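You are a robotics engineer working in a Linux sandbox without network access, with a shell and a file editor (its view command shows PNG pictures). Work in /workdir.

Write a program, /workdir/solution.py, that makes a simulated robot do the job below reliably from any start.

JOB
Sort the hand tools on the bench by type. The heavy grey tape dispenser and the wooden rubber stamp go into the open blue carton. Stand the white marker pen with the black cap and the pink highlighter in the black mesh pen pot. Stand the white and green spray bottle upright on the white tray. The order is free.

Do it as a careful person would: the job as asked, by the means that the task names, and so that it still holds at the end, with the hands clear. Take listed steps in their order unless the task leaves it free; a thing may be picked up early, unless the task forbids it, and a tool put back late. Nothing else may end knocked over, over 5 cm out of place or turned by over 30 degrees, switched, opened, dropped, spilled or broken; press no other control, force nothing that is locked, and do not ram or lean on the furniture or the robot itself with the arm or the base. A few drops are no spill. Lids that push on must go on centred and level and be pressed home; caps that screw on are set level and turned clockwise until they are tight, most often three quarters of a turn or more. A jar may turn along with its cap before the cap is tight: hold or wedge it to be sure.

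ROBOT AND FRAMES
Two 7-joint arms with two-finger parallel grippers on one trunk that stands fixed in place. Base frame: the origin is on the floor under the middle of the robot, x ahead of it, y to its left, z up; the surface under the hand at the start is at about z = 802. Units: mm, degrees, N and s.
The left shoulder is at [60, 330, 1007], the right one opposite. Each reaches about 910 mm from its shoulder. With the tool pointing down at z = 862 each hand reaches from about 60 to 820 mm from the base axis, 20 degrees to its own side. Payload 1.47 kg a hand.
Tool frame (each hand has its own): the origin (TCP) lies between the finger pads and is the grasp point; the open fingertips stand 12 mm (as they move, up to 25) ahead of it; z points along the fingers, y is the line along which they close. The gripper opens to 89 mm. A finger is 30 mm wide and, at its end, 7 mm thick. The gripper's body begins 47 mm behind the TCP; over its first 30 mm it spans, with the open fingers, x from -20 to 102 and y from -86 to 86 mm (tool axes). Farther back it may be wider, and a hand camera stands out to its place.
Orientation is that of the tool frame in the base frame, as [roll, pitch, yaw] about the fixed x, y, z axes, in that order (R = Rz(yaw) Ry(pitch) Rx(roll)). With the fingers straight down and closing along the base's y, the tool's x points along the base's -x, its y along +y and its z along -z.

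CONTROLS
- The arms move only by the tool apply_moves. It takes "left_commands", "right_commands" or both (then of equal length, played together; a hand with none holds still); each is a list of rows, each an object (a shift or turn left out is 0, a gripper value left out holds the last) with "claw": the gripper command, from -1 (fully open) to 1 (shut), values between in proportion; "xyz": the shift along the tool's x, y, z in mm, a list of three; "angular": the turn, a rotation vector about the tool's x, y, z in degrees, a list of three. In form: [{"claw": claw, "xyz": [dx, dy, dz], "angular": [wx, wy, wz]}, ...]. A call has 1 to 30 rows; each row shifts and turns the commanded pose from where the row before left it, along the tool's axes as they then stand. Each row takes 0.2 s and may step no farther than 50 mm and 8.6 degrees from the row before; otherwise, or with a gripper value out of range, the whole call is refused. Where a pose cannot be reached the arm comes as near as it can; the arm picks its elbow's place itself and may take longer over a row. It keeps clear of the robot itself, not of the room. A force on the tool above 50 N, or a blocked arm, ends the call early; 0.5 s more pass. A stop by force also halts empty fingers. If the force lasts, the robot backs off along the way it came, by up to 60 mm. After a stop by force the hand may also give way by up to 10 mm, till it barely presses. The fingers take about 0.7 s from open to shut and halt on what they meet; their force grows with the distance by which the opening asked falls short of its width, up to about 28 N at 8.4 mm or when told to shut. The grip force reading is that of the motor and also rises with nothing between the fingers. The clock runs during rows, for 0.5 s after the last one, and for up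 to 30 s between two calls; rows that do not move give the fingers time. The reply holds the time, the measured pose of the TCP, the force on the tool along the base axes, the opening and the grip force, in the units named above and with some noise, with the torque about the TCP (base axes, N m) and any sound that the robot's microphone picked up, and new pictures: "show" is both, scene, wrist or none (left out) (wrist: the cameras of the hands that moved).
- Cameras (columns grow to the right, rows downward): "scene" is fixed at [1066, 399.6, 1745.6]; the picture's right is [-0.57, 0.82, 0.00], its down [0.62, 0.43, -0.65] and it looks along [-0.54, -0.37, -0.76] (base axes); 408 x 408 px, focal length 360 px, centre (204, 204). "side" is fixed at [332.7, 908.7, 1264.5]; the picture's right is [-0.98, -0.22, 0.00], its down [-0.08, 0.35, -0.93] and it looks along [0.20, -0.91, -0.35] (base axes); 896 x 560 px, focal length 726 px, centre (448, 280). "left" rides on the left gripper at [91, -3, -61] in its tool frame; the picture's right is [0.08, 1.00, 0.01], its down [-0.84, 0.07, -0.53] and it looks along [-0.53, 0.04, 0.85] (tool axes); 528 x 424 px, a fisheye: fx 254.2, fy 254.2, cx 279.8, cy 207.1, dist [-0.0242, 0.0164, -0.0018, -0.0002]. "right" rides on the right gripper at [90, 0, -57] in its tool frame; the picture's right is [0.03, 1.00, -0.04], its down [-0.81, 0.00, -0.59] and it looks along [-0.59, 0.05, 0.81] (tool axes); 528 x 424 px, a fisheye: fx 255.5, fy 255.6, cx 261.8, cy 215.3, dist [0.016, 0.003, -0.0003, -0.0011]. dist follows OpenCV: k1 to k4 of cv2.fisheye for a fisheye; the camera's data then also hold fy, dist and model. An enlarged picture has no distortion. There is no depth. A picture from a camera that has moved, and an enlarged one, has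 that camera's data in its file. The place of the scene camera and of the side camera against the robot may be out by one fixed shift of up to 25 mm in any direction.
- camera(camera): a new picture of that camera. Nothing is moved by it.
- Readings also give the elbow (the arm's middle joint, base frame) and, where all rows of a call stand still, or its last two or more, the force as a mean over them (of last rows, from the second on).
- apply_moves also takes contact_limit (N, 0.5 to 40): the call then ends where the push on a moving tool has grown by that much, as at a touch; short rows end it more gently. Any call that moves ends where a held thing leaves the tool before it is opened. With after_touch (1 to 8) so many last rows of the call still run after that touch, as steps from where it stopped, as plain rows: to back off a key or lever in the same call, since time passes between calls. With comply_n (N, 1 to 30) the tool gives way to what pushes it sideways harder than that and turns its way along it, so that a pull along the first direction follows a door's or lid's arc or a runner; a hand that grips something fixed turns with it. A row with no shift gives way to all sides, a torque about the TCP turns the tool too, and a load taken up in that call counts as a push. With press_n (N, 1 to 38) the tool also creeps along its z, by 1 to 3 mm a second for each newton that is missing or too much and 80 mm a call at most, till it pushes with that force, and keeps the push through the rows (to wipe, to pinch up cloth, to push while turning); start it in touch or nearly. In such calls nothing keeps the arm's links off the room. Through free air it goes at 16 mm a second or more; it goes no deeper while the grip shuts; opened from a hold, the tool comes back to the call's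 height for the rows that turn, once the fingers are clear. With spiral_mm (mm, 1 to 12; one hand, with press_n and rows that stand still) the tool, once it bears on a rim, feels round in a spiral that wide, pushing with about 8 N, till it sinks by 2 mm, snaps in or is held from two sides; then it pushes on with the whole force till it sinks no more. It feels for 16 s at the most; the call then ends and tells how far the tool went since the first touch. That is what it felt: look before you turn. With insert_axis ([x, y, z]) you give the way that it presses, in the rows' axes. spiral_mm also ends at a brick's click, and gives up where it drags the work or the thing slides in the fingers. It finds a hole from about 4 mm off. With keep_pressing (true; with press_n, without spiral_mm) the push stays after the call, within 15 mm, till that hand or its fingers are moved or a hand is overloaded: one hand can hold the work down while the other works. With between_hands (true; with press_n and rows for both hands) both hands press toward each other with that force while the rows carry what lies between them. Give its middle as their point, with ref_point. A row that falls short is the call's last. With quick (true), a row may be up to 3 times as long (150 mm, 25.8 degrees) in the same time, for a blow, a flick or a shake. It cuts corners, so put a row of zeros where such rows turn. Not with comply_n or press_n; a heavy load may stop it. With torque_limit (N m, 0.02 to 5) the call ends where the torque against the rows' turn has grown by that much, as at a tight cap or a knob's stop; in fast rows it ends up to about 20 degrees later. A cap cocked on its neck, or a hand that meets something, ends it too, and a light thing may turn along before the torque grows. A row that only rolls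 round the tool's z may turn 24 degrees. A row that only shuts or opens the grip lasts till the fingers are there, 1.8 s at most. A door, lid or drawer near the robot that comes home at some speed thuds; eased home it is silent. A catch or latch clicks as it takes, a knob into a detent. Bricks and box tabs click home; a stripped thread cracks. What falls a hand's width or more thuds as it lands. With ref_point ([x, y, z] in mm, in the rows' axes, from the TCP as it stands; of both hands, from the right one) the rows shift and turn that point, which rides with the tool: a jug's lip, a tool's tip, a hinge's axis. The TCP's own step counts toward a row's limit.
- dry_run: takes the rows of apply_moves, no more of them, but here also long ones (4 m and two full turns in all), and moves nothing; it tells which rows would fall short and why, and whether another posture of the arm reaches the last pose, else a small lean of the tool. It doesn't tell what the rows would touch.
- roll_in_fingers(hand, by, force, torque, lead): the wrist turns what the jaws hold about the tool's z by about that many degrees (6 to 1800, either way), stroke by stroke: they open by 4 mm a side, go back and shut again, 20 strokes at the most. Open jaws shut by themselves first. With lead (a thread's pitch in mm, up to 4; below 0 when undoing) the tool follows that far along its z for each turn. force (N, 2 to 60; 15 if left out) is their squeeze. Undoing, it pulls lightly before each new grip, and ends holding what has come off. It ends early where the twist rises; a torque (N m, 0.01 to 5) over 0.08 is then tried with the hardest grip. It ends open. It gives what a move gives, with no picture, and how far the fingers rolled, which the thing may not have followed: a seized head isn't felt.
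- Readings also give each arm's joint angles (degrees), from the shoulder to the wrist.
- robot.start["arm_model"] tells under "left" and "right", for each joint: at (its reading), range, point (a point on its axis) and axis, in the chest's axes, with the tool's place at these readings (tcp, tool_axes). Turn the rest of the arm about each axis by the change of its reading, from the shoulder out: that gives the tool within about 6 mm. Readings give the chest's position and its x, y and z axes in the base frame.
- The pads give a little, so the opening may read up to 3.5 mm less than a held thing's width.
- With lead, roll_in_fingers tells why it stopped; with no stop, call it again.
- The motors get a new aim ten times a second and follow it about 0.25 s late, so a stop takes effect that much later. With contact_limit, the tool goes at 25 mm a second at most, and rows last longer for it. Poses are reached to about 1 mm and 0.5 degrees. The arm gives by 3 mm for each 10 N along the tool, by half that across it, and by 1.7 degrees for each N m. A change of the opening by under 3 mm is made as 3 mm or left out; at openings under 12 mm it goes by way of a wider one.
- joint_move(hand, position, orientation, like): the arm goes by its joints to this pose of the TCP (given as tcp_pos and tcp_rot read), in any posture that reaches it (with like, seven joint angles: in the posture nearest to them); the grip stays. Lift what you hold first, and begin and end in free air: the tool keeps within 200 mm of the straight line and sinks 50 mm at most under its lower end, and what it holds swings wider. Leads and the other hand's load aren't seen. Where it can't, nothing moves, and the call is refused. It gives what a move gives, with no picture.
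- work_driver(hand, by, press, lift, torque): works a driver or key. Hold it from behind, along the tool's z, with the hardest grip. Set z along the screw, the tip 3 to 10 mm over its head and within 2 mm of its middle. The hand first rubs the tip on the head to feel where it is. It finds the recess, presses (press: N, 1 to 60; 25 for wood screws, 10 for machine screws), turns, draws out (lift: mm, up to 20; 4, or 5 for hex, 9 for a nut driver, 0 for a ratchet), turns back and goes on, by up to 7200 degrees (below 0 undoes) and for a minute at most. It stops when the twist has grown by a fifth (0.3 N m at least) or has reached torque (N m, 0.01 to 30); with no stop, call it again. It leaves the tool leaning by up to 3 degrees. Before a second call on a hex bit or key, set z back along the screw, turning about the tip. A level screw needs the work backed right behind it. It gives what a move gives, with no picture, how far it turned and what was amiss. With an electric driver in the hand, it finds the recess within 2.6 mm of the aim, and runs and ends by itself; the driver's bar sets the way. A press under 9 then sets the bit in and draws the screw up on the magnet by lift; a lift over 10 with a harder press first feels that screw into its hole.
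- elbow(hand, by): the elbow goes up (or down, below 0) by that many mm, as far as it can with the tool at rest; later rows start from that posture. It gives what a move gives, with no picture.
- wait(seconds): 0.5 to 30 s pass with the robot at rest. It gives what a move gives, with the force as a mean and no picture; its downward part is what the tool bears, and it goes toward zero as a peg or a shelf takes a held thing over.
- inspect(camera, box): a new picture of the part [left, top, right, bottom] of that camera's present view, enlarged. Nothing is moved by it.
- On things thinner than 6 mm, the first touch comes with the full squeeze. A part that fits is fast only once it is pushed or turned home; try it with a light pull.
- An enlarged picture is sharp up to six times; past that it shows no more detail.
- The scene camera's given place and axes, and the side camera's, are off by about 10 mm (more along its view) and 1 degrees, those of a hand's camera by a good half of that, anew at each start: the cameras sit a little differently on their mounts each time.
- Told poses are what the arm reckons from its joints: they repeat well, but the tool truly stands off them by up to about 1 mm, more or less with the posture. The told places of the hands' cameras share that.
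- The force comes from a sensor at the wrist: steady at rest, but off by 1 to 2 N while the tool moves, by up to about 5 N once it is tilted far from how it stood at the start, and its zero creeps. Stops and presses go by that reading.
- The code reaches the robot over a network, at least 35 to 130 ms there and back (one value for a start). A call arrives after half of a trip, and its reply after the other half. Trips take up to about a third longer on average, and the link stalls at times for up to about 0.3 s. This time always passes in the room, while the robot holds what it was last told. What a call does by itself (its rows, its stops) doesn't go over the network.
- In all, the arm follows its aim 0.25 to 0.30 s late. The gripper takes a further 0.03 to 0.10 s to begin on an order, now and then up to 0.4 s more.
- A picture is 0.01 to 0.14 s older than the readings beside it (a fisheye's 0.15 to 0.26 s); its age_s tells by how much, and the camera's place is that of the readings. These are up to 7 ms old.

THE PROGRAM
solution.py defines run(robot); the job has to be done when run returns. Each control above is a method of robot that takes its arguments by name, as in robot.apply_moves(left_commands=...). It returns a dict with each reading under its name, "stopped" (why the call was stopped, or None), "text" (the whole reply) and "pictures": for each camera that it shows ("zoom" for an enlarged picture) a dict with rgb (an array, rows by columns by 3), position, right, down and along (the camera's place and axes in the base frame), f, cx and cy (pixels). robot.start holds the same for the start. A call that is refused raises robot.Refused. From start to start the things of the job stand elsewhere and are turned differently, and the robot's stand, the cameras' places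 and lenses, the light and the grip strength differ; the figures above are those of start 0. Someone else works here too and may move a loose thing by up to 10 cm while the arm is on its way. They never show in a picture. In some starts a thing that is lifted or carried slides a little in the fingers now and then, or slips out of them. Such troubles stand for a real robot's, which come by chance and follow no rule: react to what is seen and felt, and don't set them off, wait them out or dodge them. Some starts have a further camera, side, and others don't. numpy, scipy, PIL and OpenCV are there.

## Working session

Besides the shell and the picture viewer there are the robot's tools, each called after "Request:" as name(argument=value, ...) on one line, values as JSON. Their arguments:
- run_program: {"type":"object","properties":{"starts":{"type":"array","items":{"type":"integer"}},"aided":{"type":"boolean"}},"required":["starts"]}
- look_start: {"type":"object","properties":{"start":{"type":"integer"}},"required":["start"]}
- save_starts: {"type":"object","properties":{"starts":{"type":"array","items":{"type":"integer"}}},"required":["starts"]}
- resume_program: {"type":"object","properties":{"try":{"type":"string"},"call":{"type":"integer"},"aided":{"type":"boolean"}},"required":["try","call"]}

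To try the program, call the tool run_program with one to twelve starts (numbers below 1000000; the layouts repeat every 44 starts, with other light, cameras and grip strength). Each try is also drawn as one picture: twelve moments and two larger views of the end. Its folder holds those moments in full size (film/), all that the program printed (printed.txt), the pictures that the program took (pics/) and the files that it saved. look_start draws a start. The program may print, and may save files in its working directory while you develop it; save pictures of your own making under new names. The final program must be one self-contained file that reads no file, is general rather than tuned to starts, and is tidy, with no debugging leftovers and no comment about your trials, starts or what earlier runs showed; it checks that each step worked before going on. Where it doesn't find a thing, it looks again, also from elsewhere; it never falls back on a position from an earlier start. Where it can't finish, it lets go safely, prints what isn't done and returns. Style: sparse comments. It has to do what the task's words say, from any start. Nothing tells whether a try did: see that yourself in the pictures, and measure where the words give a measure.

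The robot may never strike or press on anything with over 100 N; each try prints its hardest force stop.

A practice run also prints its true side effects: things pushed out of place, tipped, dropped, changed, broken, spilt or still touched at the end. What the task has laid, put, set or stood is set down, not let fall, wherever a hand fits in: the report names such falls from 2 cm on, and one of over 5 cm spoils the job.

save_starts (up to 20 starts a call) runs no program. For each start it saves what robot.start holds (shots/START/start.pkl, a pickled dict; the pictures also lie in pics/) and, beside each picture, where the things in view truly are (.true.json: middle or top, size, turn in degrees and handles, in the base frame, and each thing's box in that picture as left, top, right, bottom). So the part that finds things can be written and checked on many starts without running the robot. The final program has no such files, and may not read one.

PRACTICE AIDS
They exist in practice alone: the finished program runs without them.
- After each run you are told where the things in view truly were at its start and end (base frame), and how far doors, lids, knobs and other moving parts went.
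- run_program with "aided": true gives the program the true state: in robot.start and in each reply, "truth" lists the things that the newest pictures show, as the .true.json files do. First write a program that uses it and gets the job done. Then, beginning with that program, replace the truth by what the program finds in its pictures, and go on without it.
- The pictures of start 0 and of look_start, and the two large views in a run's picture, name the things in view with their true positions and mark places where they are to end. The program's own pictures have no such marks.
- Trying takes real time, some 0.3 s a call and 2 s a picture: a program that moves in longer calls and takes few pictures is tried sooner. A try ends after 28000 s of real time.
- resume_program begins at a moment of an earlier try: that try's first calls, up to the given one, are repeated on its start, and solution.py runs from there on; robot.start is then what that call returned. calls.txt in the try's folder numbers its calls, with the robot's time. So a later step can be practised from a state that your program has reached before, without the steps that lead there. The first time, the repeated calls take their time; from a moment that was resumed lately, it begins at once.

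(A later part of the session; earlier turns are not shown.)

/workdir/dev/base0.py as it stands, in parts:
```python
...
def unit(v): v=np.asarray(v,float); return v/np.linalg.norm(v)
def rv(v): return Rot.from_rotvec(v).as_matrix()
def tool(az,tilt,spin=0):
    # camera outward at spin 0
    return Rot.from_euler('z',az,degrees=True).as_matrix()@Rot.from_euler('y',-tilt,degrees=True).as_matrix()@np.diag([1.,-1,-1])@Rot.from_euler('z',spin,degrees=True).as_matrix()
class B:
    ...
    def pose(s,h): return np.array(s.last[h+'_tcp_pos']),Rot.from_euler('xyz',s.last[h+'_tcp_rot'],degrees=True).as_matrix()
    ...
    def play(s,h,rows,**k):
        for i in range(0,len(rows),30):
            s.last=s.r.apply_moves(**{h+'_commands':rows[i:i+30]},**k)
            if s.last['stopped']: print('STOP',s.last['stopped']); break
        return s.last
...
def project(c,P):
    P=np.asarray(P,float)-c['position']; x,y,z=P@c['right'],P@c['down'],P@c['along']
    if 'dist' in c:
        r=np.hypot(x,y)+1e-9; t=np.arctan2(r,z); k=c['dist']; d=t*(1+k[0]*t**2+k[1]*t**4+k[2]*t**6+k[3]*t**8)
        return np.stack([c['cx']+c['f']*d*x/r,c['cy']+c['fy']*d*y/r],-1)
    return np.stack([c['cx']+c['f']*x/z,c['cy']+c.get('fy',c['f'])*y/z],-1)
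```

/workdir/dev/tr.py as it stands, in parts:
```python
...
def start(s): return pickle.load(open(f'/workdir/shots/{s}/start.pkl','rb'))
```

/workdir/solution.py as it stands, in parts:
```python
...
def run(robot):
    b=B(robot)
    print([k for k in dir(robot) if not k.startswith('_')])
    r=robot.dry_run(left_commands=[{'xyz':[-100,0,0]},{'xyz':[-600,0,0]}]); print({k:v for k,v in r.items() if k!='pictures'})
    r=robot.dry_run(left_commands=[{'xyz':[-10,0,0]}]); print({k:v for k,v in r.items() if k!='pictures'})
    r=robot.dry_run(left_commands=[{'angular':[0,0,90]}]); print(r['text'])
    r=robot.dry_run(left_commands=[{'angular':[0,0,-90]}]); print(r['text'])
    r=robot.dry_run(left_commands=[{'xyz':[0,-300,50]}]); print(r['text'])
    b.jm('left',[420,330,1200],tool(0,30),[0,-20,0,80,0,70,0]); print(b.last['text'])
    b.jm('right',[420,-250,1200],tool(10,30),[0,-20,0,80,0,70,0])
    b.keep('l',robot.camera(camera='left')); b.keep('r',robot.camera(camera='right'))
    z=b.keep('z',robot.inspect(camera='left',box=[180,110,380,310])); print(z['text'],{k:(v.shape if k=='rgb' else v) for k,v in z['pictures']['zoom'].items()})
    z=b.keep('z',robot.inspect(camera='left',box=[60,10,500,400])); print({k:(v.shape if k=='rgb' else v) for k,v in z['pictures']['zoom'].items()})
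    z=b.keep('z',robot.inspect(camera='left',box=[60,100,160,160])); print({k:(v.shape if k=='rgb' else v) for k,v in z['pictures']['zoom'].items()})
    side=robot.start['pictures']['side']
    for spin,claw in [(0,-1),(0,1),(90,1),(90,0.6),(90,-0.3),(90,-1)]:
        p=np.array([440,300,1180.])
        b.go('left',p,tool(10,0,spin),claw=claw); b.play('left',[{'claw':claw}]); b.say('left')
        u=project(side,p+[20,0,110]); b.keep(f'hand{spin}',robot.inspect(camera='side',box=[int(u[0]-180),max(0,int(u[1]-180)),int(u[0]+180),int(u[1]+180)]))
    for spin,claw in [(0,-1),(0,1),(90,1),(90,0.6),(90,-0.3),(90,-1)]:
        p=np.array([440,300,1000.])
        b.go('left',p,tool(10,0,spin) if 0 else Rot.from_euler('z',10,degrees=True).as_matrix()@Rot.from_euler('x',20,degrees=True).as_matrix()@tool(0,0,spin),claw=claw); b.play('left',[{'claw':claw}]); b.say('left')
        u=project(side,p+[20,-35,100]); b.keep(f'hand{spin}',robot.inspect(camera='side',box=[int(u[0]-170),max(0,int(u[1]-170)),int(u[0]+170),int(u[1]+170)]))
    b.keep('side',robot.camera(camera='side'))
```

```bash
cd /workdir; ls runs/004_start0 runs/004_start0/pics; head -c 6000 runs/004_start0/printed.txt; head -20 runs/004_start0/calls.txt
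```

```text
runs/004_start0:
000_l.pkl
001_r.pkl
002_z.pkl
003_z.pkl
004_z.pkl
005_hand0.pkl
006_hand0.pkl
007_hand90.pkl
008_hand90.pkl
009_hand90.pkl
010_hand90.pkl
011_hand0.pkl
012_hand0.pkl
013_hand90.pkl
014_hand90.pkl
015_hand90.pkl
016_hand90.pkl
017_side.pkl
calls.txt
film
film.png
pics
printed.txt
solution.py

runs/004_start0/pics:
000_left.json
000_left.png
000_right.json
000_right.png
000_scene.json
000_scene.png
000_side.json
000_side.png
009_left.json
009_left.png
010_right.json
010_right.png
011_zoom.json
011_zoom.png
012_zoom.json
012_zoom.png
013_zoom.json
013_zoom.png
016_zoom.json
016_zoom.png
019_zoom.json
019_zoom.png
023_zoom.json
023_zoom.png
026_zoom.json
026_zoom.png
030_zoom.json
030_zoom.png
033_zoom.json
033_zoom.png
037_zoom.json
037_zoom.png
040_zoom.json
040_zoom.png
044_zoom.json
044_zoom.png
047_zoom.json
047_zoom.png
051_zoom.json
051_zoom.png
054_zoom.json
054_zoom.png
055_side.json
055_side.png
['Refused', 'start']
{'stopped': None, 'text': 'left hand would fall short: row 2 (row 2: the arm is stretched; short by 520.0 mm and 0.0 degrees; no clear posture reaches the last pose from here)', 'left hand would fall short': 'row 2 (row 2: the arm is stretched; short by 520.0 mm and 0.0 degrees; no clear posture reaches the last pose from here)', 'truth': [{'name': 'tape dispenser', 'centre': [558.0, 368.0, 838.0], 'size': [150.0, 58.0, 72.0], 'yaw': 124.0, 'tilt': 0, 'foot_top_z': [802.0, 874.0]}, {'name': 'display carton', 'centre': [790.0, 172.0, 857.0], 'size': [200.0, 280.0, 110.0], 'yaw': 0.0, 'tilt': 0, 'foot_top_z': [802.0, 912.0]}, {'name': 'rubber stamp', 'centre': [459.0, -218.0, 841.0], 'size': [62.0, 32.0, 78.0], 'yaw': -84.0, 'tilt': 0, 'foot_top_z': [802.0, 880.0], 'handles': [[459.0, -218.0, 863.0]]}, {'name': 'spray bottle',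 'centre': [419.0, -412.0, 937.0], 'size': [111.0, 58.0, 270.0], 'yaw': 76.0, 'tilt': 0, 'foot_top_z': [802.0, 1072.0]}, {'name': 'weighing tray', 'top': [705.0, -339.0, 805.0], 'size': [290.0, 216.0], 'yaw': 88.0}, {'name': 'marker pen', 'centre': [358.0, -321.0, 811.0], 'size': [135.0, 20.0, 18.0], 'yaw': 90.0, 'tilt': 0, 'foot_top_z': [802.0, 820.0]}, {'name': 'pen pot', 'centre': [736.0, -101.0, 851.0], 'size': [80.0, 80.0, 98.0], 'yaw': 126.0, 'tilt': 0, 'foot_top_z': [802.0, 900.0]}, {'name': 'highlighter', 'centre': [533.0, -100.0, 810.0], 'size': [122.0, 17.0, 17.0], 'yaw': -158.0, 'tilt': 0, 'foot_top_z': [802.0, 819.0]}, {'name': 'spray bottle trigger', 'centre': [411.0, -447.0, 1027.0], 'handles': [[409.0, -454.0, 1022.0]], 'moves': 'turns', 'axis': [0.97, -0.24, 0.0], 'pivot': [412.0, -443.0, 1050.0], 'now': -0.0, 'shut_open': [0.0, 20.0]}]}
{'stopped': None, 'text': 'every row is in reach', 'every row is in reach': '', 'truth': [{'name': 'tape dispenser', 'centre': [558.0, 368.0, 838.0], 'size': [150.0, 58.0, 72.0], 'yaw': 124.0, 'tilt': 0, 'foot_top_z': [802.0, 874.0]}, {'name': 'display carton', 'centre': [790.0, 172.0, 857.0], 'size': [200.0, 280.0, 110.0], 'yaw': 0.0, 'tilt': 0, 'foot_top_z': [802.0, 912.0]}, {'name': 'rubber stamp', 'centre': [459.0, -218.0, 841.0], 'size': [62.0, 32.0, 78.0], 'yaw': -84.0, 'tilt': 0, 'foot_top_z': [802.0, 880.0], 'handles': [[459.0, -218.0, 863.0]]}, {'name': 'spray bottle', 'centre': [419.0, -412.0, 937.0], 'size': [111.0, 58.0, 270.0], 'yaw': 76.0, 'tilt': 0, 'foot_top_z': [802.0, 1072.0]}, {'name': 'weighing tray', 'top': [705.0, -339.0, 805.0], 'size': [290.0, 216.0], 'yaw': 88.0}, {'name': 'marker pen', 'centre': [358.0, -321.0, 811.0], 'size': [135.0, 20.0, 18.0], 'yaw': 90.0, 'tilt': 0, 'foot_top_z': [802.0, 820.0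]}, {'name': 'pen pot', 'centre': [736.0, -101.0, 851.0], 'size': [80.0, 80.0, 98.0], 'yaw': 126.0, 'tilt': 0, 'foot_top_z': [802.0, 900.0]}, {'name': 'highlighter', 'centre': [533.0, -100.0, 810.0], 'size': [122.0, 17.0, 17.0], 'yaw': -158.0, 'tilt': 0, 'foot_top_z': [802.0, 819.0]}, {'name': 'spray bottle trigger', 'centre': [411.0, -447.0, 1027.0], 'handles': [[409.0, -454.0, 1022.0]], 'moves': 'turns', 'axis': [0.97, -0.24, 0.0], 'pivot': [412.0, -443.0, 1050.0], 'now': -0.0, 'shut_open': [0.0, 20.0]}]}
every row is in reach
every row is in reach
left hand would fall short: row 1 (row 1: the arm would meet the other arm; short by 72.0 mm and 0.0 degrees; no clear posture reaches the last pose from here; it does with the tool turned by [-30.0, 0.0, 0.0] degrees about the base axes)
left t 4.4 aim [ 420  330 1200] at [419.7, 330.6, 1199.9] [-179.9, -29.8, -0.1] q [42.5, -48.5, -22.1, 124.2, -28.9, 74.4, 24.3] F [-0.2, -0.3, 0.0] [0.03, -0.01, 0.02] w 88.7 0.0
clock: 4.4
left_tcp_pos: [419.7, 330.6, 1199.9]
left_tcp_rot: [-179.9, -29.8, -0.1]
left_force: [-0.2, -0.3, 0.0]
left_torque: [0.03, -0.01, 0.02]
left_grip_width: 88.7
left_grip_force: 0.0
left_joint angles: [42.5, -48.5, -22.1, 124.2, -28.9, 74.4, 24.3]
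left_elbow: [-64.8, 471.0, 1237.0]
right_tcp_pos: [339.1, -195.9, 1144.7]
right_tcp_rot: [-180.0, 0.0, -180.0]
right_force: [0.0, -0.1, 0.0]
right_torque: [0.01, 0.0, 0.0]
right_grip_width: 88.7
right_grip_force: 0.0
right_joint angles: [61.4, -34.0, -22.9, 115.1, -12.6, 96.6, -139.4]
right_elbow: [19.0, -447.9, 1277.1]
chest position: [0.0, -0.0, 1007.0]
chest axes: [[1.0, 0.0, 0.0], [0.0, 1.0, 0.0], [0.0, 0.0, 1.0]]
right t 7.5 aim [ 420 -250 1200] at [420.5, -249.7, 1200.2] [-179.7, -30.0, 10.0] q [-36.1, -49.2, 25.7, 123.0, 32.2, 75.1, -24.5] F [-1.1, 1.0, 0.0] [-0.13, -0.14, -0.08] w 88.7 0.2
2.34 times; it has an f, cx and cy of its own {'position': array([ 468.8,  333.4, 1298.5]), 'right': array([ 0.0719, -0.997 ,  0.0313]), 'down': array([-0.9965, -0.0705,  0.0451]), 'along': array([-0.0428, -0.0344, -0.9985]), 'f': 593.9, 'cx': 263.2, 'cy': 255.3, 'age_s': 0.205, 'rgb': (528, 528, 3)}
{'position': array([ 468.7,  333.4, 1298.5]), 'right': array([ 0.0719, -0.997 ,  0.0313]), 'down': array([-0.9965, -0.0705,  0.0451]), 'along': array([-0.0428, -0.0344, -0.9985]), 'f': 123.1, 'cx': 263.8, 'cy': 263.8, 'age_s': 0.208, 'rgb': (528, 528, 3)}
{'position': array([ 468.7,  333.4, 1298.5]), 'right': array([ 0.0719, -0.997 ,  0.0313]), 'down': array([-0.9965, -0.0705,  0.0451]), 'along': array([-0.0427, -0.0344, -0.9985]), 'f': 663.0, 'cx': 872.2, 'cy': 544.0, 'age_s': 0.188, 'rgb': (528, 528, 3)}
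left t 9.3 aim [ 440.  300. 1180.] at [440.4, 299.6, 1180.9] [179.8, -0.2, 10.0] q [45.9, -18.2, -31.8, 96.7, -9.5, 98.6, 23.9] F [0.0, -0.2, 0.2] [0.05, 0.0, 0.01] w 88.7 0.1
left t 10.1 aim None at [440.7, 299.0, 1180.2] [179.8, -0.2, 10.0] q [45.9, -18.3, -31.7, 96.9, -9.5, 98.4, 24.0] F [0.0, 0.0, -0.1] [-0.01, 0.01, 0.0] w 88.7 0.0
left t 11.5 aim [ 440.  300. 1180.] at [439.8, 300.3, 1180.1] [-179.9, -0.1, 10.0] q [45.8, -18.2, -31.6, 96.8, -9.7, 98.8, 23.9] F [0.1, 0.0, -0.3] [0.01, 0.0, 0.0] w 0.0 22.2
left t 12.4 aim None at [439.8, 300.3, 1180.1] [-179.9, -0.1, 10.0] q [45.8, -18.2, -31.6, 96.8, -9.7, 98.8, 23.9] F [0.0, 0.1, -0.4] [0.0, -0.01, 0.0] w 0.0 23.1
left t 15.1 0.1 s dry_run
2 0.1 s dry_run
3 0.2 s dry_run
4 0.3 s dry_run
5 0.3 s dry_run
6 4.4 s joint_move
7 7.5 s joint_move
8 7.5 s camera
9 7.6 s camera
10 7.7 s inspect
11 7.8 s inspect
12 7.8 s inspect
13 9.3 s apply_moves
14 10.1 s apply_moves
15 10.2 s inspect
16 11.5 s apply_moves
17 12.4 s apply_moves
18 12.4 s inspect
19 15.5 s apply_moves
20 16.3 s apply_moves
```

```bash
cd /workdir/dev; cat > hv.py <<'E'
from base0 import *
import glob
def L(i): return pickle.load(open(glob.glob(f'../runs/004_start0/{i:03d}_*.pkl')[0],'rb'))
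def ortho(c,O,U,V,ur,vr,s=2.5,grid=20):
    u=np.arange(ur[0],ur[1],1/s); v=np.arange(vr[0],vr[1],1/s)
    P=O+u[None,:,None]*U+v[:,None,None]*V
    m=project(c,P).astype('f4'); im=cv2.remap(c['rgb'],m[...,0]-.5,m[...,1]-.5,cv2.INTER_CUBIC)
    im=(255*(im/255.)**0.6).astype('u1'); o=im.copy()
    for a in range(int(np.ceil(ur[0]/grid))*grid,ur[1],grid):
        x=int(round((a-ur[0])*s)); cv2.line(o,(x,0),(x,9999),(255,255,0),1)
    for a in range(int(np.ceil(vr[0]/grid))*grid,vr[1],grid):
        y=int(round((a-vr[0])*s)); cv2.line(o,(0,y),(9999,y),(255,255,0),1)
    im=cv2.addWeighted(im,.75,o,.25,0)
    for a in range(int(np.ceil(ur[0]/grid))*grid,ur[1],grid): cv2.putText(im,str(a),(int((a-ur[0])*s)-8,10),0,.35,(255,0,0))
    for a in range(int(np.ceil(vr[0]/grid))*grid,vr[1],grid): cv2.putText(im,str(a),(0,int((a-vr[0])*s)+3),0,.35,(255,0,0))
    return im
if __name__=='__main__':
    ims=[]
    for i,ax in [(12,0),(14,1),(16,1)]:
        d=L(i); c=d['pictures']['zoom']; p=np.array([440,300,1000.]); R=Rot.from_euler('z',10,degrees=True).as_matrix()@Rot.from_euler('x',20,degrees=True).as_matrix()@tool(0,0,90*ax)
        ims.append(ortho(c,p,R[:,ax],R[:,2],(-120,150),(-250,60),2.3))
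    cv2.imwrite('a.png',np.hstack(ims)[:,:,::-1])
    a=np.hstack([L(0)['pictures']['left']['rgb'],L(1)['pictures']['right']['rgb']]); b=np.hstack([L(2)['pictures']['zoom']['rgb'],L(3)['pictures']['zoom']['rgb']])
    M=np.zeros((952,1056+896,3),'u1'); M[:,:1056]=np.vstack([a,b]); M[:560,1056:]=L(17)['pictures']['side']['rgb']
    cv2.imwrite('b.png',M[:,:,::-1]); print([k for k in L(0)],[k for k in L(2)])
E
python3 hv.py
```

```text
['stopped', 'text', 'taken', 'truth', 'pictures'] ['stopped', 'text', '2.34 times; it has an f, cx and cy of its own', 'truth', 'pictures']
```

View /workdir/dev/a.png

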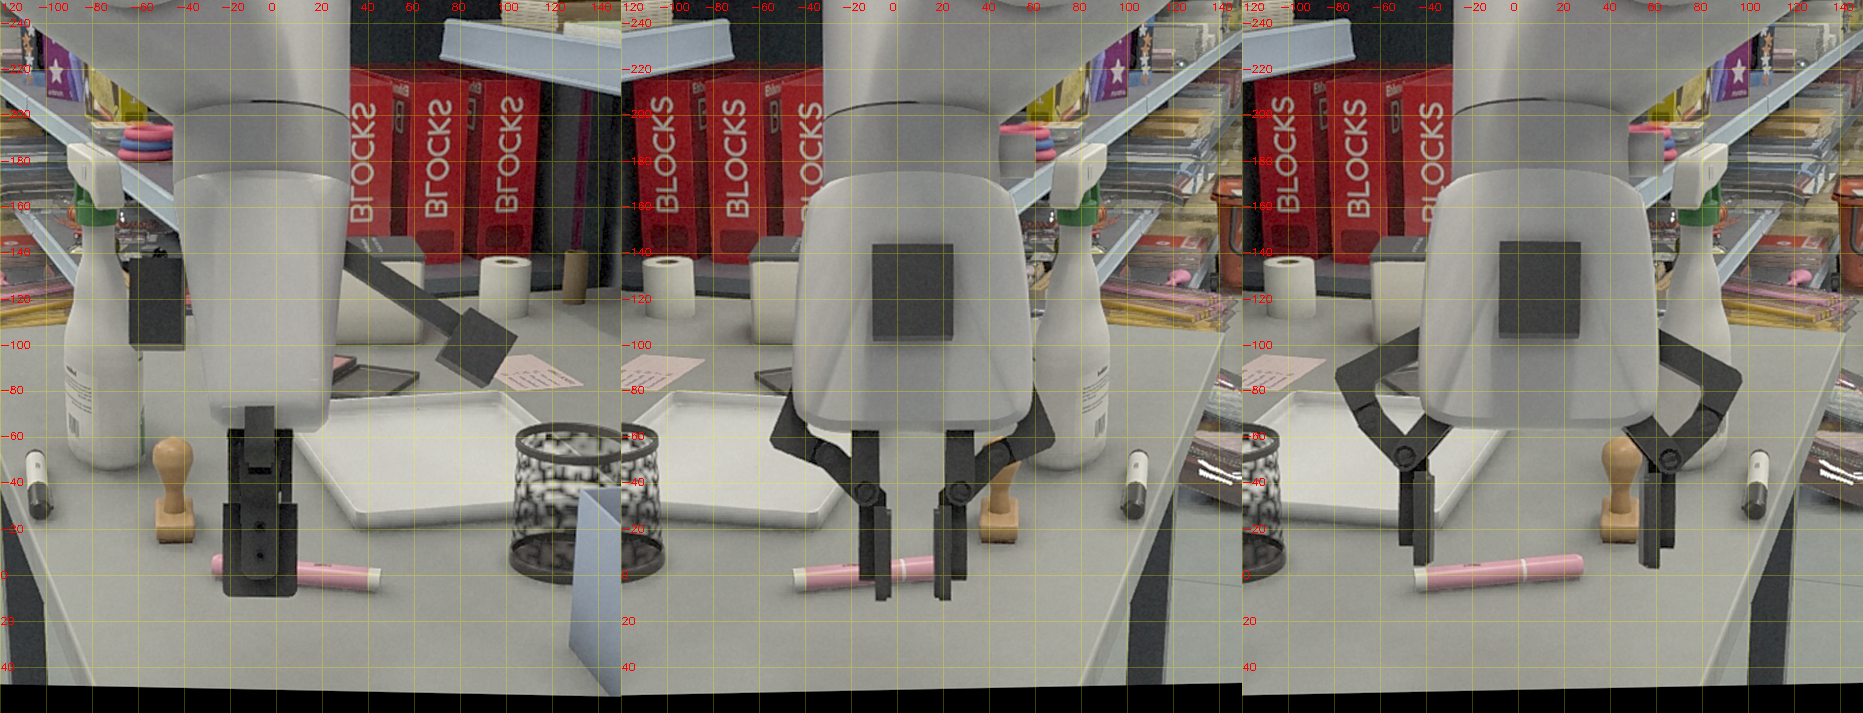

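View /workdir/dev/b.png

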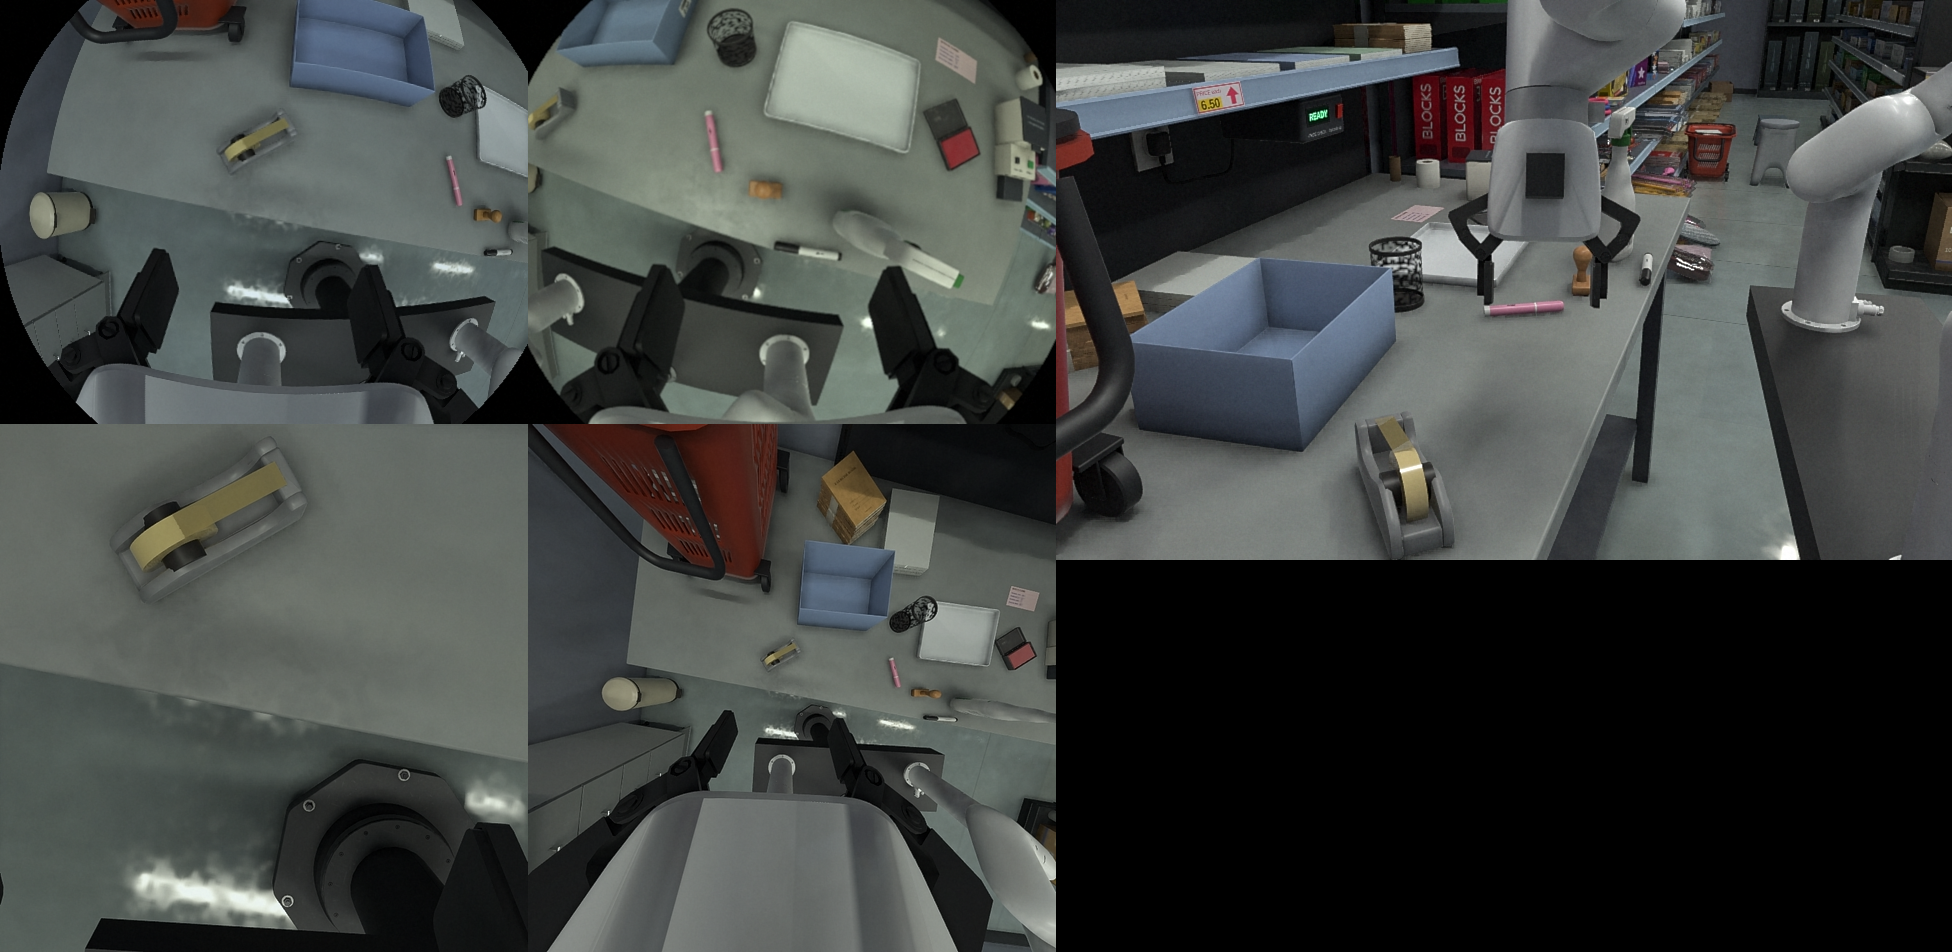

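```bash
cd /workdir; cat >> dev/base0.py <<'E'
class Arm:
    def __init__(s,start,h):
        m=start['arm_model'][h]; A=np.array(start['chest axes']).T; c=np.array(start['chest position'])
        s.at=np.radians(m['at']); s.lim=np.radians(m['range']); s.pt=np.array(m['point'])@A.T+c; s.ax=np.array([unit(a) for a in m['axis']])@A.T
        s.tcp=A@m['tcp']+c; s.R=A@np.array(m['tool_axes']).T
        s.K=np.array([np.cross(np.eye(3),a) for a in s.ax]); s.K2=s.K@s.K
    def fk(s,q):
        d=q-s.at; N=len(q); R=np.tile(np.eye(3),(N,1,1)); t=np.zeros((N,3)); P=[];A=[]
        for i in range(7):
            p=R@s.pt[i]+t; P.append(p); A.append(R@s.ax[i])
            R=R@(np.eye(3)+np.sin(d[:,i,None,None])*s.K[i]+(1-np.cos(d[:,i,None,None]))*s.K2[i]); t=p-R@s.pt[i]
        return R@s.tcp+t,R@s.R,np.stack(P,1),np.stack(A,1)
    def ik(s,q,p,R,n=4):
        for _ in range(n+1):
            p0,R0,P,A=s.fk(q); e=np.concatenate([p-p0,300*Rot.from_matrix(R@R0.transpose(0,2,1)).as_rotvec()],1)
            if _==n: break
            J=np.concatenate([np.cross(A,p0[:,None]-P),300*A],2)
            dq=(J@np.linalg.solve(J.transpose(0,2,1)@J+100*np.eye(6),e[...,None]))[...,0]
            q=np.clip(q+dq/np.maximum(1,abs(dq).max(1,keepdims=True)/.4),s.lim[:,0],s.lim[:,1])
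        return q,np.linalg.norm(e,axis=1)
def rays(c,uv):
    uv=np.asarray(uv,float); x=(uv[...,0]-c['cx'])/c['f']; y=(uv[...,1]-c['cy'])/c.get('fy',c['f'])
    if 'dist' in c:
        d=np.hypot(x,y)+1e-9; t=d.copy(); k=c['dist']
        for _ in range(8): t=d/(1+k[0]*t**2+k[1]*t**4+k[2]*t**6+k[3]*t**8)
        v=np.stack([x/d*np.sin(t),y/d*np.sin(t),np.cos(t)],-1)
    else:
        v=np.stack([x,y,np.ones_like(x)],-1); v/=np.linalg.norm(v,axis=-1,keepdims=True)
    return v@np.array([c['right'],c['down'],c['along']])
E
cat dev/base0.py > solution.py; cat >> solution.py <<'E'
def run(robot):
    b=B(robot); S=robot.start; T={t['name']:t for t in S['truth']}; mount={}; arms={h:Arm(S,h) for h in('left','right')}; views=[]; log=[]
    for h in arms:
        p,R=b.pose(h); c=S['pictures'][h]; mount[h]=(R.T@(c['position']-p),R.T@np.array([c['right'],c['down'],c['along']]).T)
    def shot(h,tag,half=190,up=0):
        c=S['pictures'][h]; x,y=c['cx'],c['cy']-up
        r=robot.inspect(camera=h,box=[int(x-half),int(max(0,y-half)),int(x+half),int(min(423,y+half))]); v=r['pictures']['zoom']; v.update(hand=h,tag=tag,tcp=b.pose(h)); views.append(v); print(tag,half,v['f'],v['cx'],v['cy'])
    def go(h,p,R):
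        q0=b.last[h+'_joint angles']; a=b.pose(h)
        rows=b.rows(h,p,R,100,20); r=robot.dry_run(**{h+'_commands':rows})
        if 'every row' not in r['text']: print(r['text']); return False
        b.play(h,b.rows(h,p,R)); log.append((h,q0,a,(np.array(p),R),b.pose(h),b.last[h+'_joint angles'])); return True
    for h,sg in(('left',1),('right',-1)):
        shot(h,'s',160)
        p,R=b.pose(h); go(h,[p[0],p[1],1250],R); go(h,[330,sg*300,1270],R@rv([0,0,-sg*1.5])); shot(h,'s',160)
        for az,ti,p in[(sg*30,50,[380,sg*400,1300]),(-sg*25,55,[420,sg*200,1300]),(0,40,[400,sg*330,1280])]:
            go(h,p,tool(az,ti)); shot(h,'s',160)
    for n,h,half,dist in[('tape dispenser','left',90,270),('rubber stamp','left',45,290),('highlighter','left',65,280),('pen pot','left',70,290),('display carton','left',130,380),('weighing tray','right',130,400),('marker pen','right',45,460),('spray bottle','left',110,380)]:
        c=np.array(T[n].get('centre',T[n].get('top'))); sh=arms[h].pt[0]; a0=np.degrees(np.arctan2(*(c-sh)[1::-1]))
        V={'tape dispenser':[(34,90),(34,55),(-56,60),(34,140),(-56,140),(-10,125)],'rubber stamp':[(-84,60),(-60,50),(-100,75)],'highlighter':[(-68,90),(-68,60),(-30,75)],'pen pot':[(a0,90),(a0,50)],'display carton':[(a0,80),(a0,55)],'weighing tray':[(a0,85),(a0+20,68)],'marker pen':[(0,90),(20,110)],'spray bottle':[(-70,25),(-100,35),(-75,55)]}[n]
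        for az,el in V:
            Rc=Rot.from_euler('z',az,degrees=True).as_matrix()@Rot.from_euler('y',el,degrees=True).as_matrix()@np.array([[0,-1,0],[0,0,-1],[1,0,0.]]).T
            R=Rc@mount[h][1].T; p=c-dist*Rc[:,2]-R@mount[h][0]
            if n in('rubber stamp','spray bottle') and (az,el)==V[0]: go('right',[200,-650,1300],tool(-60,30))
            p0,R0=b.pose(h)
            if (az,el)==V[0]: go(h,[p0[0],p0[1],max(p0[2],1130)],R0); go(h,[p[0],p[1],max(p[2],1130)],R)
            if go(h,p,R): shot(h,n,half)
        if n=='display carton': go('left',[400,330,1280],tool(0,40))
    pickle.dump((views,log,S),open('d.pkl','wb'))
E
```

```text
(no output)
```

Request:
run_program(starts=[0], aided=true)

```text
start 0: the program ran to its end; ended at 108 s after 131 calls; force stops 0; side effects: none; picture: runs/005_start0/film.png
truly, at the start (base frame, mm): tape dispenser middle [558.0, 368.0, 838.0], turned 124.0 degrees; display carton middle [790.0, 172.0, 857.0], turned 0.0 degrees; rubber stamp middle [459.0, -218.0, 841.0], turned -84.0 degrees; spray bottle middle [419.0, -412.0, 937.0], turned 76.0 degrees; weighing tray top [705.0, -339.0, 805.0], turned 88.0 degrees; marker pen middle [358.0, -321.0, 811.0], turned 90.0 degrees; pen pot middle [736.0, -101.0, 851.0], turned 126.0 degrees; highlighter middle [533.0, -100.0, 810.0], turned -158.0 degrees; spray bottle trigger middle [411.0, -447.0, 1027.0], turned to -0.0 degrees (shut 0.0, open 20.0)
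truly, at the end (base frame, mm): tape dispenser middle [558.0, 368.0, 838.0], turned 124.0 degrees; display carton middle [790.0, 172.0, 857.0], turned 0.0 degrees; rubber stamp middle [459.0, -218.0, 841.0], turned -84.0 degrees; spray bottle middle [419.0, -412.0, 937.0], turned 76.0 degrees; weighing tray top [705.0, -339.0, 805.0], turned 88.0 degrees; marker pen middle [358.0, -321.0, 811.0], turned 90.0 degrees; pen pot middle [736.0, -101.0, 851.0], turned 126.0 degrees; highlighter middle [533.0, -100.0, 810.0], turned -158.0 degrees; spray bottle trigger middle [411.0, -447.0, 1027.0], turned to -0.0 degrees (shut 0.0, open 20.0)
truly, parts that move: spray bottle trigger turns from 0 (shut) to 20 (open) degrees: -0 at the start, -0 to -0 on the way, -0 at the end; bench basket pull handle turns from 0 (shut) to 140 (open) degrees: -0 at the start, -0 to -0 on the way, -0 at the end; bench basket front handle turns from 0 (shut) to 92 (open) degrees: -0 at the start, -0 to -0 on the way, -0 at the end; bench basket front left wheel turns from 0 (shut) to 360 (open) degrees: 0 at the start, 0 to 0 on the way, 0 at the end; white ruled notebook cover turns from 0 (shut) to 180 (open) degrees: -0 at the start, -0 to -0 on the way, -0 at the end; scanner power switch turns from -9 (shut) to 9 (open) degrees: 9 at the start, 9 to 9 on the way, 9 at the end; blue grid notebook cover turns from 0 (shut) to 180 (open) degrees: -0 at the start, -0 to -0 on the way, -0 at the end; printer power switch slides from 0 (shut) to 16 (open) mm: 0 at the start, 0 to 0 on the way, 0 at the end
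s 160 296.4 265.7 264.1
s 160 296.4 265.7 264.1
s 160 296.4 265.7 264.1
s 160 296.4 265.7 264.1
s 160 296.4 265.7 264.1
s 160 312.1 265.6 264.5
s 160 312.1 265.6 264.5
s 160 312.1 265.6 264.5
s 160 312.1 265.6 264.5
s 160 312.1 265.6 264.5
tape dispenser 90 677.6 266.3 264.0
tape dispenser 90 677.6 266.3 264.0
tape dispenser 90 677.6 266.3 264.0
left hand would fall short: row 5, 6 (row 5: joint 3, 6 at its end (1 is at the shoulder); short by 20.0 mm and 14.0 degrees; another posture of the arm reaches the last pose)
left hand would fall short: row 4, 5 (row 4: joint 3, 5 at its end (1 is at the shoulder); short by 23.0 mm and 10.0 degrees; another posture of the arm reaches the last pose)
left hand would fall short: row 4 (row 4: joint 3, 5 at its end (1 is at the shoulder); short by 30.0 mm and 14.0 degrees; another posture of the arm reaches the last pose)
rubber stamp 45 1457.4 268.4 264.6
rubber stamp 45 1457.4 268.4 264.6
rubber stamp 45 1457.4 268.4 264.6
highlighter 65 983.0 267.2 264.3
highlighter 65 983.0 267.2 264.3
highlighter 65 983.0 267.2 264.3
pen pot 70 905.7 266.9 264.3
pen pot 70 905.7 266.9 264.3
display carton 130 417.1 265.9 264.0
display carton 130 417.1 265.9 264.0
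weighing tray 130 431.1 265.9 264.6
weighing tray 130 431.1 265.9 264.6
marker pen 45 1470.1 268.4 265.4
marker pen 45 1470.1 268.4 265.4
spray bottle 110 526.7 266.0 264.1
spray bottle 110 526.7 266.0 264.1
spray bottle 110 526.7 266.0 264.1
```

```bash
cd /workdir/dev; cat > c1.py <<'E'
from base0 import *
from scipy.optimize import least_squares
views,log,S=pickle.load(open('../runs/005_start0/d.pkl','rb'))
def mont(ims,n,s=None):
    ims=[cv2.resize(i,(s,s),interpolation=cv2.INTER_AREA) if s else i for i in ims]
    H=max(i.shape[0] for i in ims);W=max(i.shape[1] for i in ims)
    ims=[np.pad(i,((0,H-i.shape[0]),(0,W-i.shape[1]),(0,0))) for i in ims]
    ims+= [ims[0]*0]*(-len(ims)%n); return np.vstack([np.hstack(ims[i:i+n]) for i in range(0,len(ims),n)])[:,:,::-1]
if __name__=='__main__':
    cv2.imwrite('a.png',mont([v['rgb'] for v in views if v['tag']=='s'],5,360))
    cv2.imwrite('b.png',mont([v['rgb'] for v in views if v['tag']!='s'],5,380))
    np.set_printoptions(precision=0,suppress=True,linewidth=200)
    for h,q0,a,b,m,q1 in log:
        A=Arm(S,h); q=np.radians([q0]); w=Rot.from_matrix(a[1].T@b[1]).as_rotvec()
        for t in np.linspace(0,1,20): q,e=A.ik(q,a[0]+t*(b[0]-a[0]),a[1]@rv(w*t),2)
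        print(h,np.array(q1),np.degrees(q[0])-q1,e,np.round(10*(m[0]-b[0])),np.round(10*(A.fk(np.radians([q1]))[0][0]-m[0])))
E
python3 c1.py
```

```text
left [  47.   -7.  -10.   76.   -1.  110. -144.] [ 0.  0. -0. -0. -0.  0.  0.] [0.] [-1.  3.  1.] [ 2. -2. -4.]
left [ 27. -26. -11.  88.  -6. 117. -80.] [ 1. -0. -1.  0. -0.  0.  0.] [0.] [ 5.  1. -4.] [-1. -1.  2.]
left [-20. -54.   9. 125.  -8.  61.  20.] [-1. -0.  0. -0.  1.  0. -1.] [0.] [ 1.  1. -3.] [0. 3. 5.]
left [ 17. -48.   0. 128.   9.  47. -11.] [-0.  0. -0.  0.  0. -0. -0.] [0.] [-10.  -3.   9.] [-1. -8. -1.]
left [  1. -48.  -1. 120.  -0.  67.   0.] [-0.  0.  0. -0. -0.  0.  0.] [0.] [-4.  5. -4.] [-1.  0.  0.]
right [  62.  -24.  -23.   89.  -10.  113. -142.] [ 1.  0. -0. -0. -0.  0.  0.] [0.] [-3.  8. -2.] [-2. -3.  4.]
right [ 37. -27. -17.  88.  -8. 117. -76.] [ 1. -0. -0. -0. -0.  0.  1.] [0.] [  8. -11.   1.] [ 1. -1. -3.]
right [-10. -53.   5. 124. -16.  63.  26.] [-2. -0.  1.  0.  1. -1. -1.] [0.] [-1.  1.  2.] [ 3. -5. -4.]
right [ 25. -49.  -4. 128.   0.  45.  -4.] [ 0.  0. -0. -0. -0.  0.  0.] [0.] [-3. 14. -7.] [-7. -1.  3.]
right [ 11. -48.  -5. 120.  -8.  68.   6.] [-1.  0.  1.  0.  0. -0. -0.] [0.] [-4. -9.  0.] [-4. -3.  1.]
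left [  1. -48.  -1. 120.  -0.  67.   0.] [ 0.  0.  0. -0.  0.  0.  0.] [0.] [-1. -1.  0.] [ 1.  2. -3.]
left [-17. -25.  19. 124. -13.  54.  36.] [ 0. -0. -0.  0.  0. -0. -0.] [0.] [3. 4. 2.] [ 3. -3. -0.]
left [-20. -22.  22. 141. -19.  33.  46.] [-0.  0. -0. -0.  1.  1. -1.] [0.] [ 0. -5. -3.] [ 1. -7.  2.]
left [-40. -61.  66. 169. -40.   4.  98.] [-0. -1.  1.  0.  1. -1. -1.] [0.] [-0. 11.  3.] [4. 1. 2.]
left [  90.  -58. -111.   94. -169.  -59.   78.] [-265.   11.  237.   11.   73.  -36.  -51.] [108.] [  1.  -4. -14.] [-1.  4. -0.]
right [-16. -42. -23. 102. -26.  88.  17.] [ 0. -0.  0.  0. -0.  0.  0.] [0.] [ 11. -12.  12.] [ 2.  6. -3.]
left [  96.  -39. -116.   78. -152.  -76.   86.] [-3. -6. 11. -1. -9.  2.  7.] [0.] [ 5. -5.  6.] [-2.  1. -6.]
left [ 159.  -27. -118.   88. -144.  -43.  101.] [-0. -0.  0. -0. -1.  0.  0.] [0.] [-11.   0.  -6.] [-3. -3.  1.]
left [ 152.  -44. -114.  106. -143.  -24.   80.] [-0. -0.  1. -0. -2.  0.  2.] [0.] [ 1.  4. -3.] [ 5.  3. -0.]
left [ 132.  -69.  -89.  143. -159.   32.   88.] [-0. -1. -0.  0.  1.  1. -2.] [0.] [ 1. -3. 10.] [ 2. -1.  1.]
left [152. -78. -81. 103. -54.  53. -34.] [  22.   30.  -52.  -41. -115. -112.  141.] [143.] [ 8.  7. -1.] [-5. -4. -6.]
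left [157. -69. -72.  91. -47.  64. -33.] [ 0.  0. -0. -0.  0.  0. -1.] [0.] [-6. -8. -3.] [2. 2. 3.]
left [146. -52. -75.  95. -51.  66.  -4.] [ 0. -0. -0. -0.  0.  0. -0.] [0.] [-8. -3.  4.] [-4. -4. -5.]
left [143. -59. -86. 111. -62.  50.   1.] [ 0.  0.  0. -0. -0.  0.  0.] [0.] [ -5.   5. -11.] [ 3.  2. -1.]
left [119. -72. -98. 135. -99.  10.  13.] [ 0. -0.  0. -0.  0.  0. -0.] [0.] [1. 7. 4.] [-1. -1.  0.]
left [ 138.  -57.  -78.  133. -106.   59.   76.] [ 0. -1.  0.  0. -1.  1. -0.] [0.] [ 1. -9. 10.] [-3. -1. -2.]
left [137. -54. -60. 120. -86.  70.  60.] [-0.  0. -0. -0.  0. -0.  0.] [0.] [-10.   5. -10.] [ 2. -1. -5.]
left [ 50.  42. -37.  48.  30.  64. -15.] [ 126. -103.  -51.    2. -110.   16.   32.] [86.] [-7. -5. 35.] [-3. -6. -7.]
left [ 56.  41. -39.  68.  34.  48. -21.] [-1. -1.  2.  0. -1. -1.  0.] [0.] [  6.   7. -19.] [ -9. -10.   1.]
left [ 10.  28.  26. 129.   5. -48. -19.] [-28.  18.  40.  -2.  16.  -5. -37.] [0.] [ 11.   6. -12.] [-8. -8. -3.]
left [  4.   5.  30. 125.   2. -22.  -9.] [-1.  0.  1.  0. -0. -0.  0.] [0.] [-2.  0.  2.] [ 1. -3.  1.]
left [-53.  17.  72. 100. -29.  34.  13.] [ 4. -3. -6.  1.  6. -1. -4.] [0.] [  2. -12.  12.] [ 0. -3. -1.]
left [-53.  17.  72. 102. -30.  32.  14.] [-0.  0.  0. -0.  0.  0. -0.] [0.] [ 3.  1. -5.] [-1. -4.  0.]
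left [ 37.  -8. -24. 148.   4. -28. -10.] [-147.   26.  143.  -20. -150.   35.  137.] [0.] [-11.  -1.  10.] [ 2. -0.  3.]
left [-14. -48.   6. 120.  10.  68.  -8.] [-4. -0.  2. -0.  4.  1. -3.] [0.] [-9. -6.  2.] [ 3. -5.  3.]
right [-16. -42. -22. 102. -26.  88.  17.] [ 0.  0. -0. -0.  0. -0. -0.] [0.] [1. 1. 0.] [-4. -1. -3.]
right [ 17.  -9. -17. 117.  -1.  30.   1.] [ 2.  0. -1. -0. -0.  0.  0.] [0.] [-6. -3. 13.] [ 1. -4. 11.]
right [ 17.  -8. -17. 121.   0.  25.   0.] [ 0. -0. -0.  0. -0. -0.  0.] [0.] [ 1.  6. -6.] [ 1. -4. -1.]
right [ 46. -34. -51. 145.  26.   6. -57.] [-1.  0.  0. -0.  1.  1. -1.] [0.] [ 6.  1. -2.] [-2. -1.  2.]
right [ 35. -33. -41. 138.  22.  17. -48.] [ 0. -0. -0.  0.  0. -0. -0.] [0.] [ 2. -2.  3.] [-0. -2.  1.]
right [ -4. -70.   2. 144.   6.  70.  -3.] [ 0.  0.  0. -0.  0.  0.  0.] [0.] [ -9. -18.  -3.] [-1.  1.  2.]
right [ -4. -70.   2. 144.   7.  70.  -2.] [-0. -0.  0.  0. -0.  0.  0.] [0.] [7. 8. 2.] [-3. -0.  1.]
right [  4. -29.  -1. 117.   6.  78. -17.] [-0.  0.  0. -0.  0. -0. -0.] [0.] [-1. -2. -2.] [-1. -3. -4.]
right [-30. -40. -18. 103. -18.  85.  10.] [ 0.  0. -0.  0.  0. -0.  0.] [0.] [-12.   5.   5.] [-1. -2.  1.]
left [-14. -48.   6. 120.  10.  68.  -8.] [-0.  0. -0.  0.  0. -0. -0.] [0.] [1. 0. 0.] [-3. -5.  2.]
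left [107.  16. -60. 141. -20. -74.  19.] [  9.   8. -13.  -0.  -1.  -3.   9.] [4.] [-10.  -7.  24.] [3. 4. 2.]
left [ 95.  42. -47. 138.  -9. -93.  26.] [ 0. -0.  0.  0.  0.  0. -0.] [0.] [7. 3. 8.] [ 1. -2.  4.]
left [ 50.  53. -37.  78. -61. -91.  55.] [  4.   4. -10.  -2.   7.  -4.   4.] [6.] [-7. -4. -2.] [-4. -4.  0.]
left [ 82.  14. -44. 102. -90. -38.  80.] [ 7.  2. -9.  0.  2. -2.  0.] [0.] [10.  6.  2.] [-5. -3. -3.]
```

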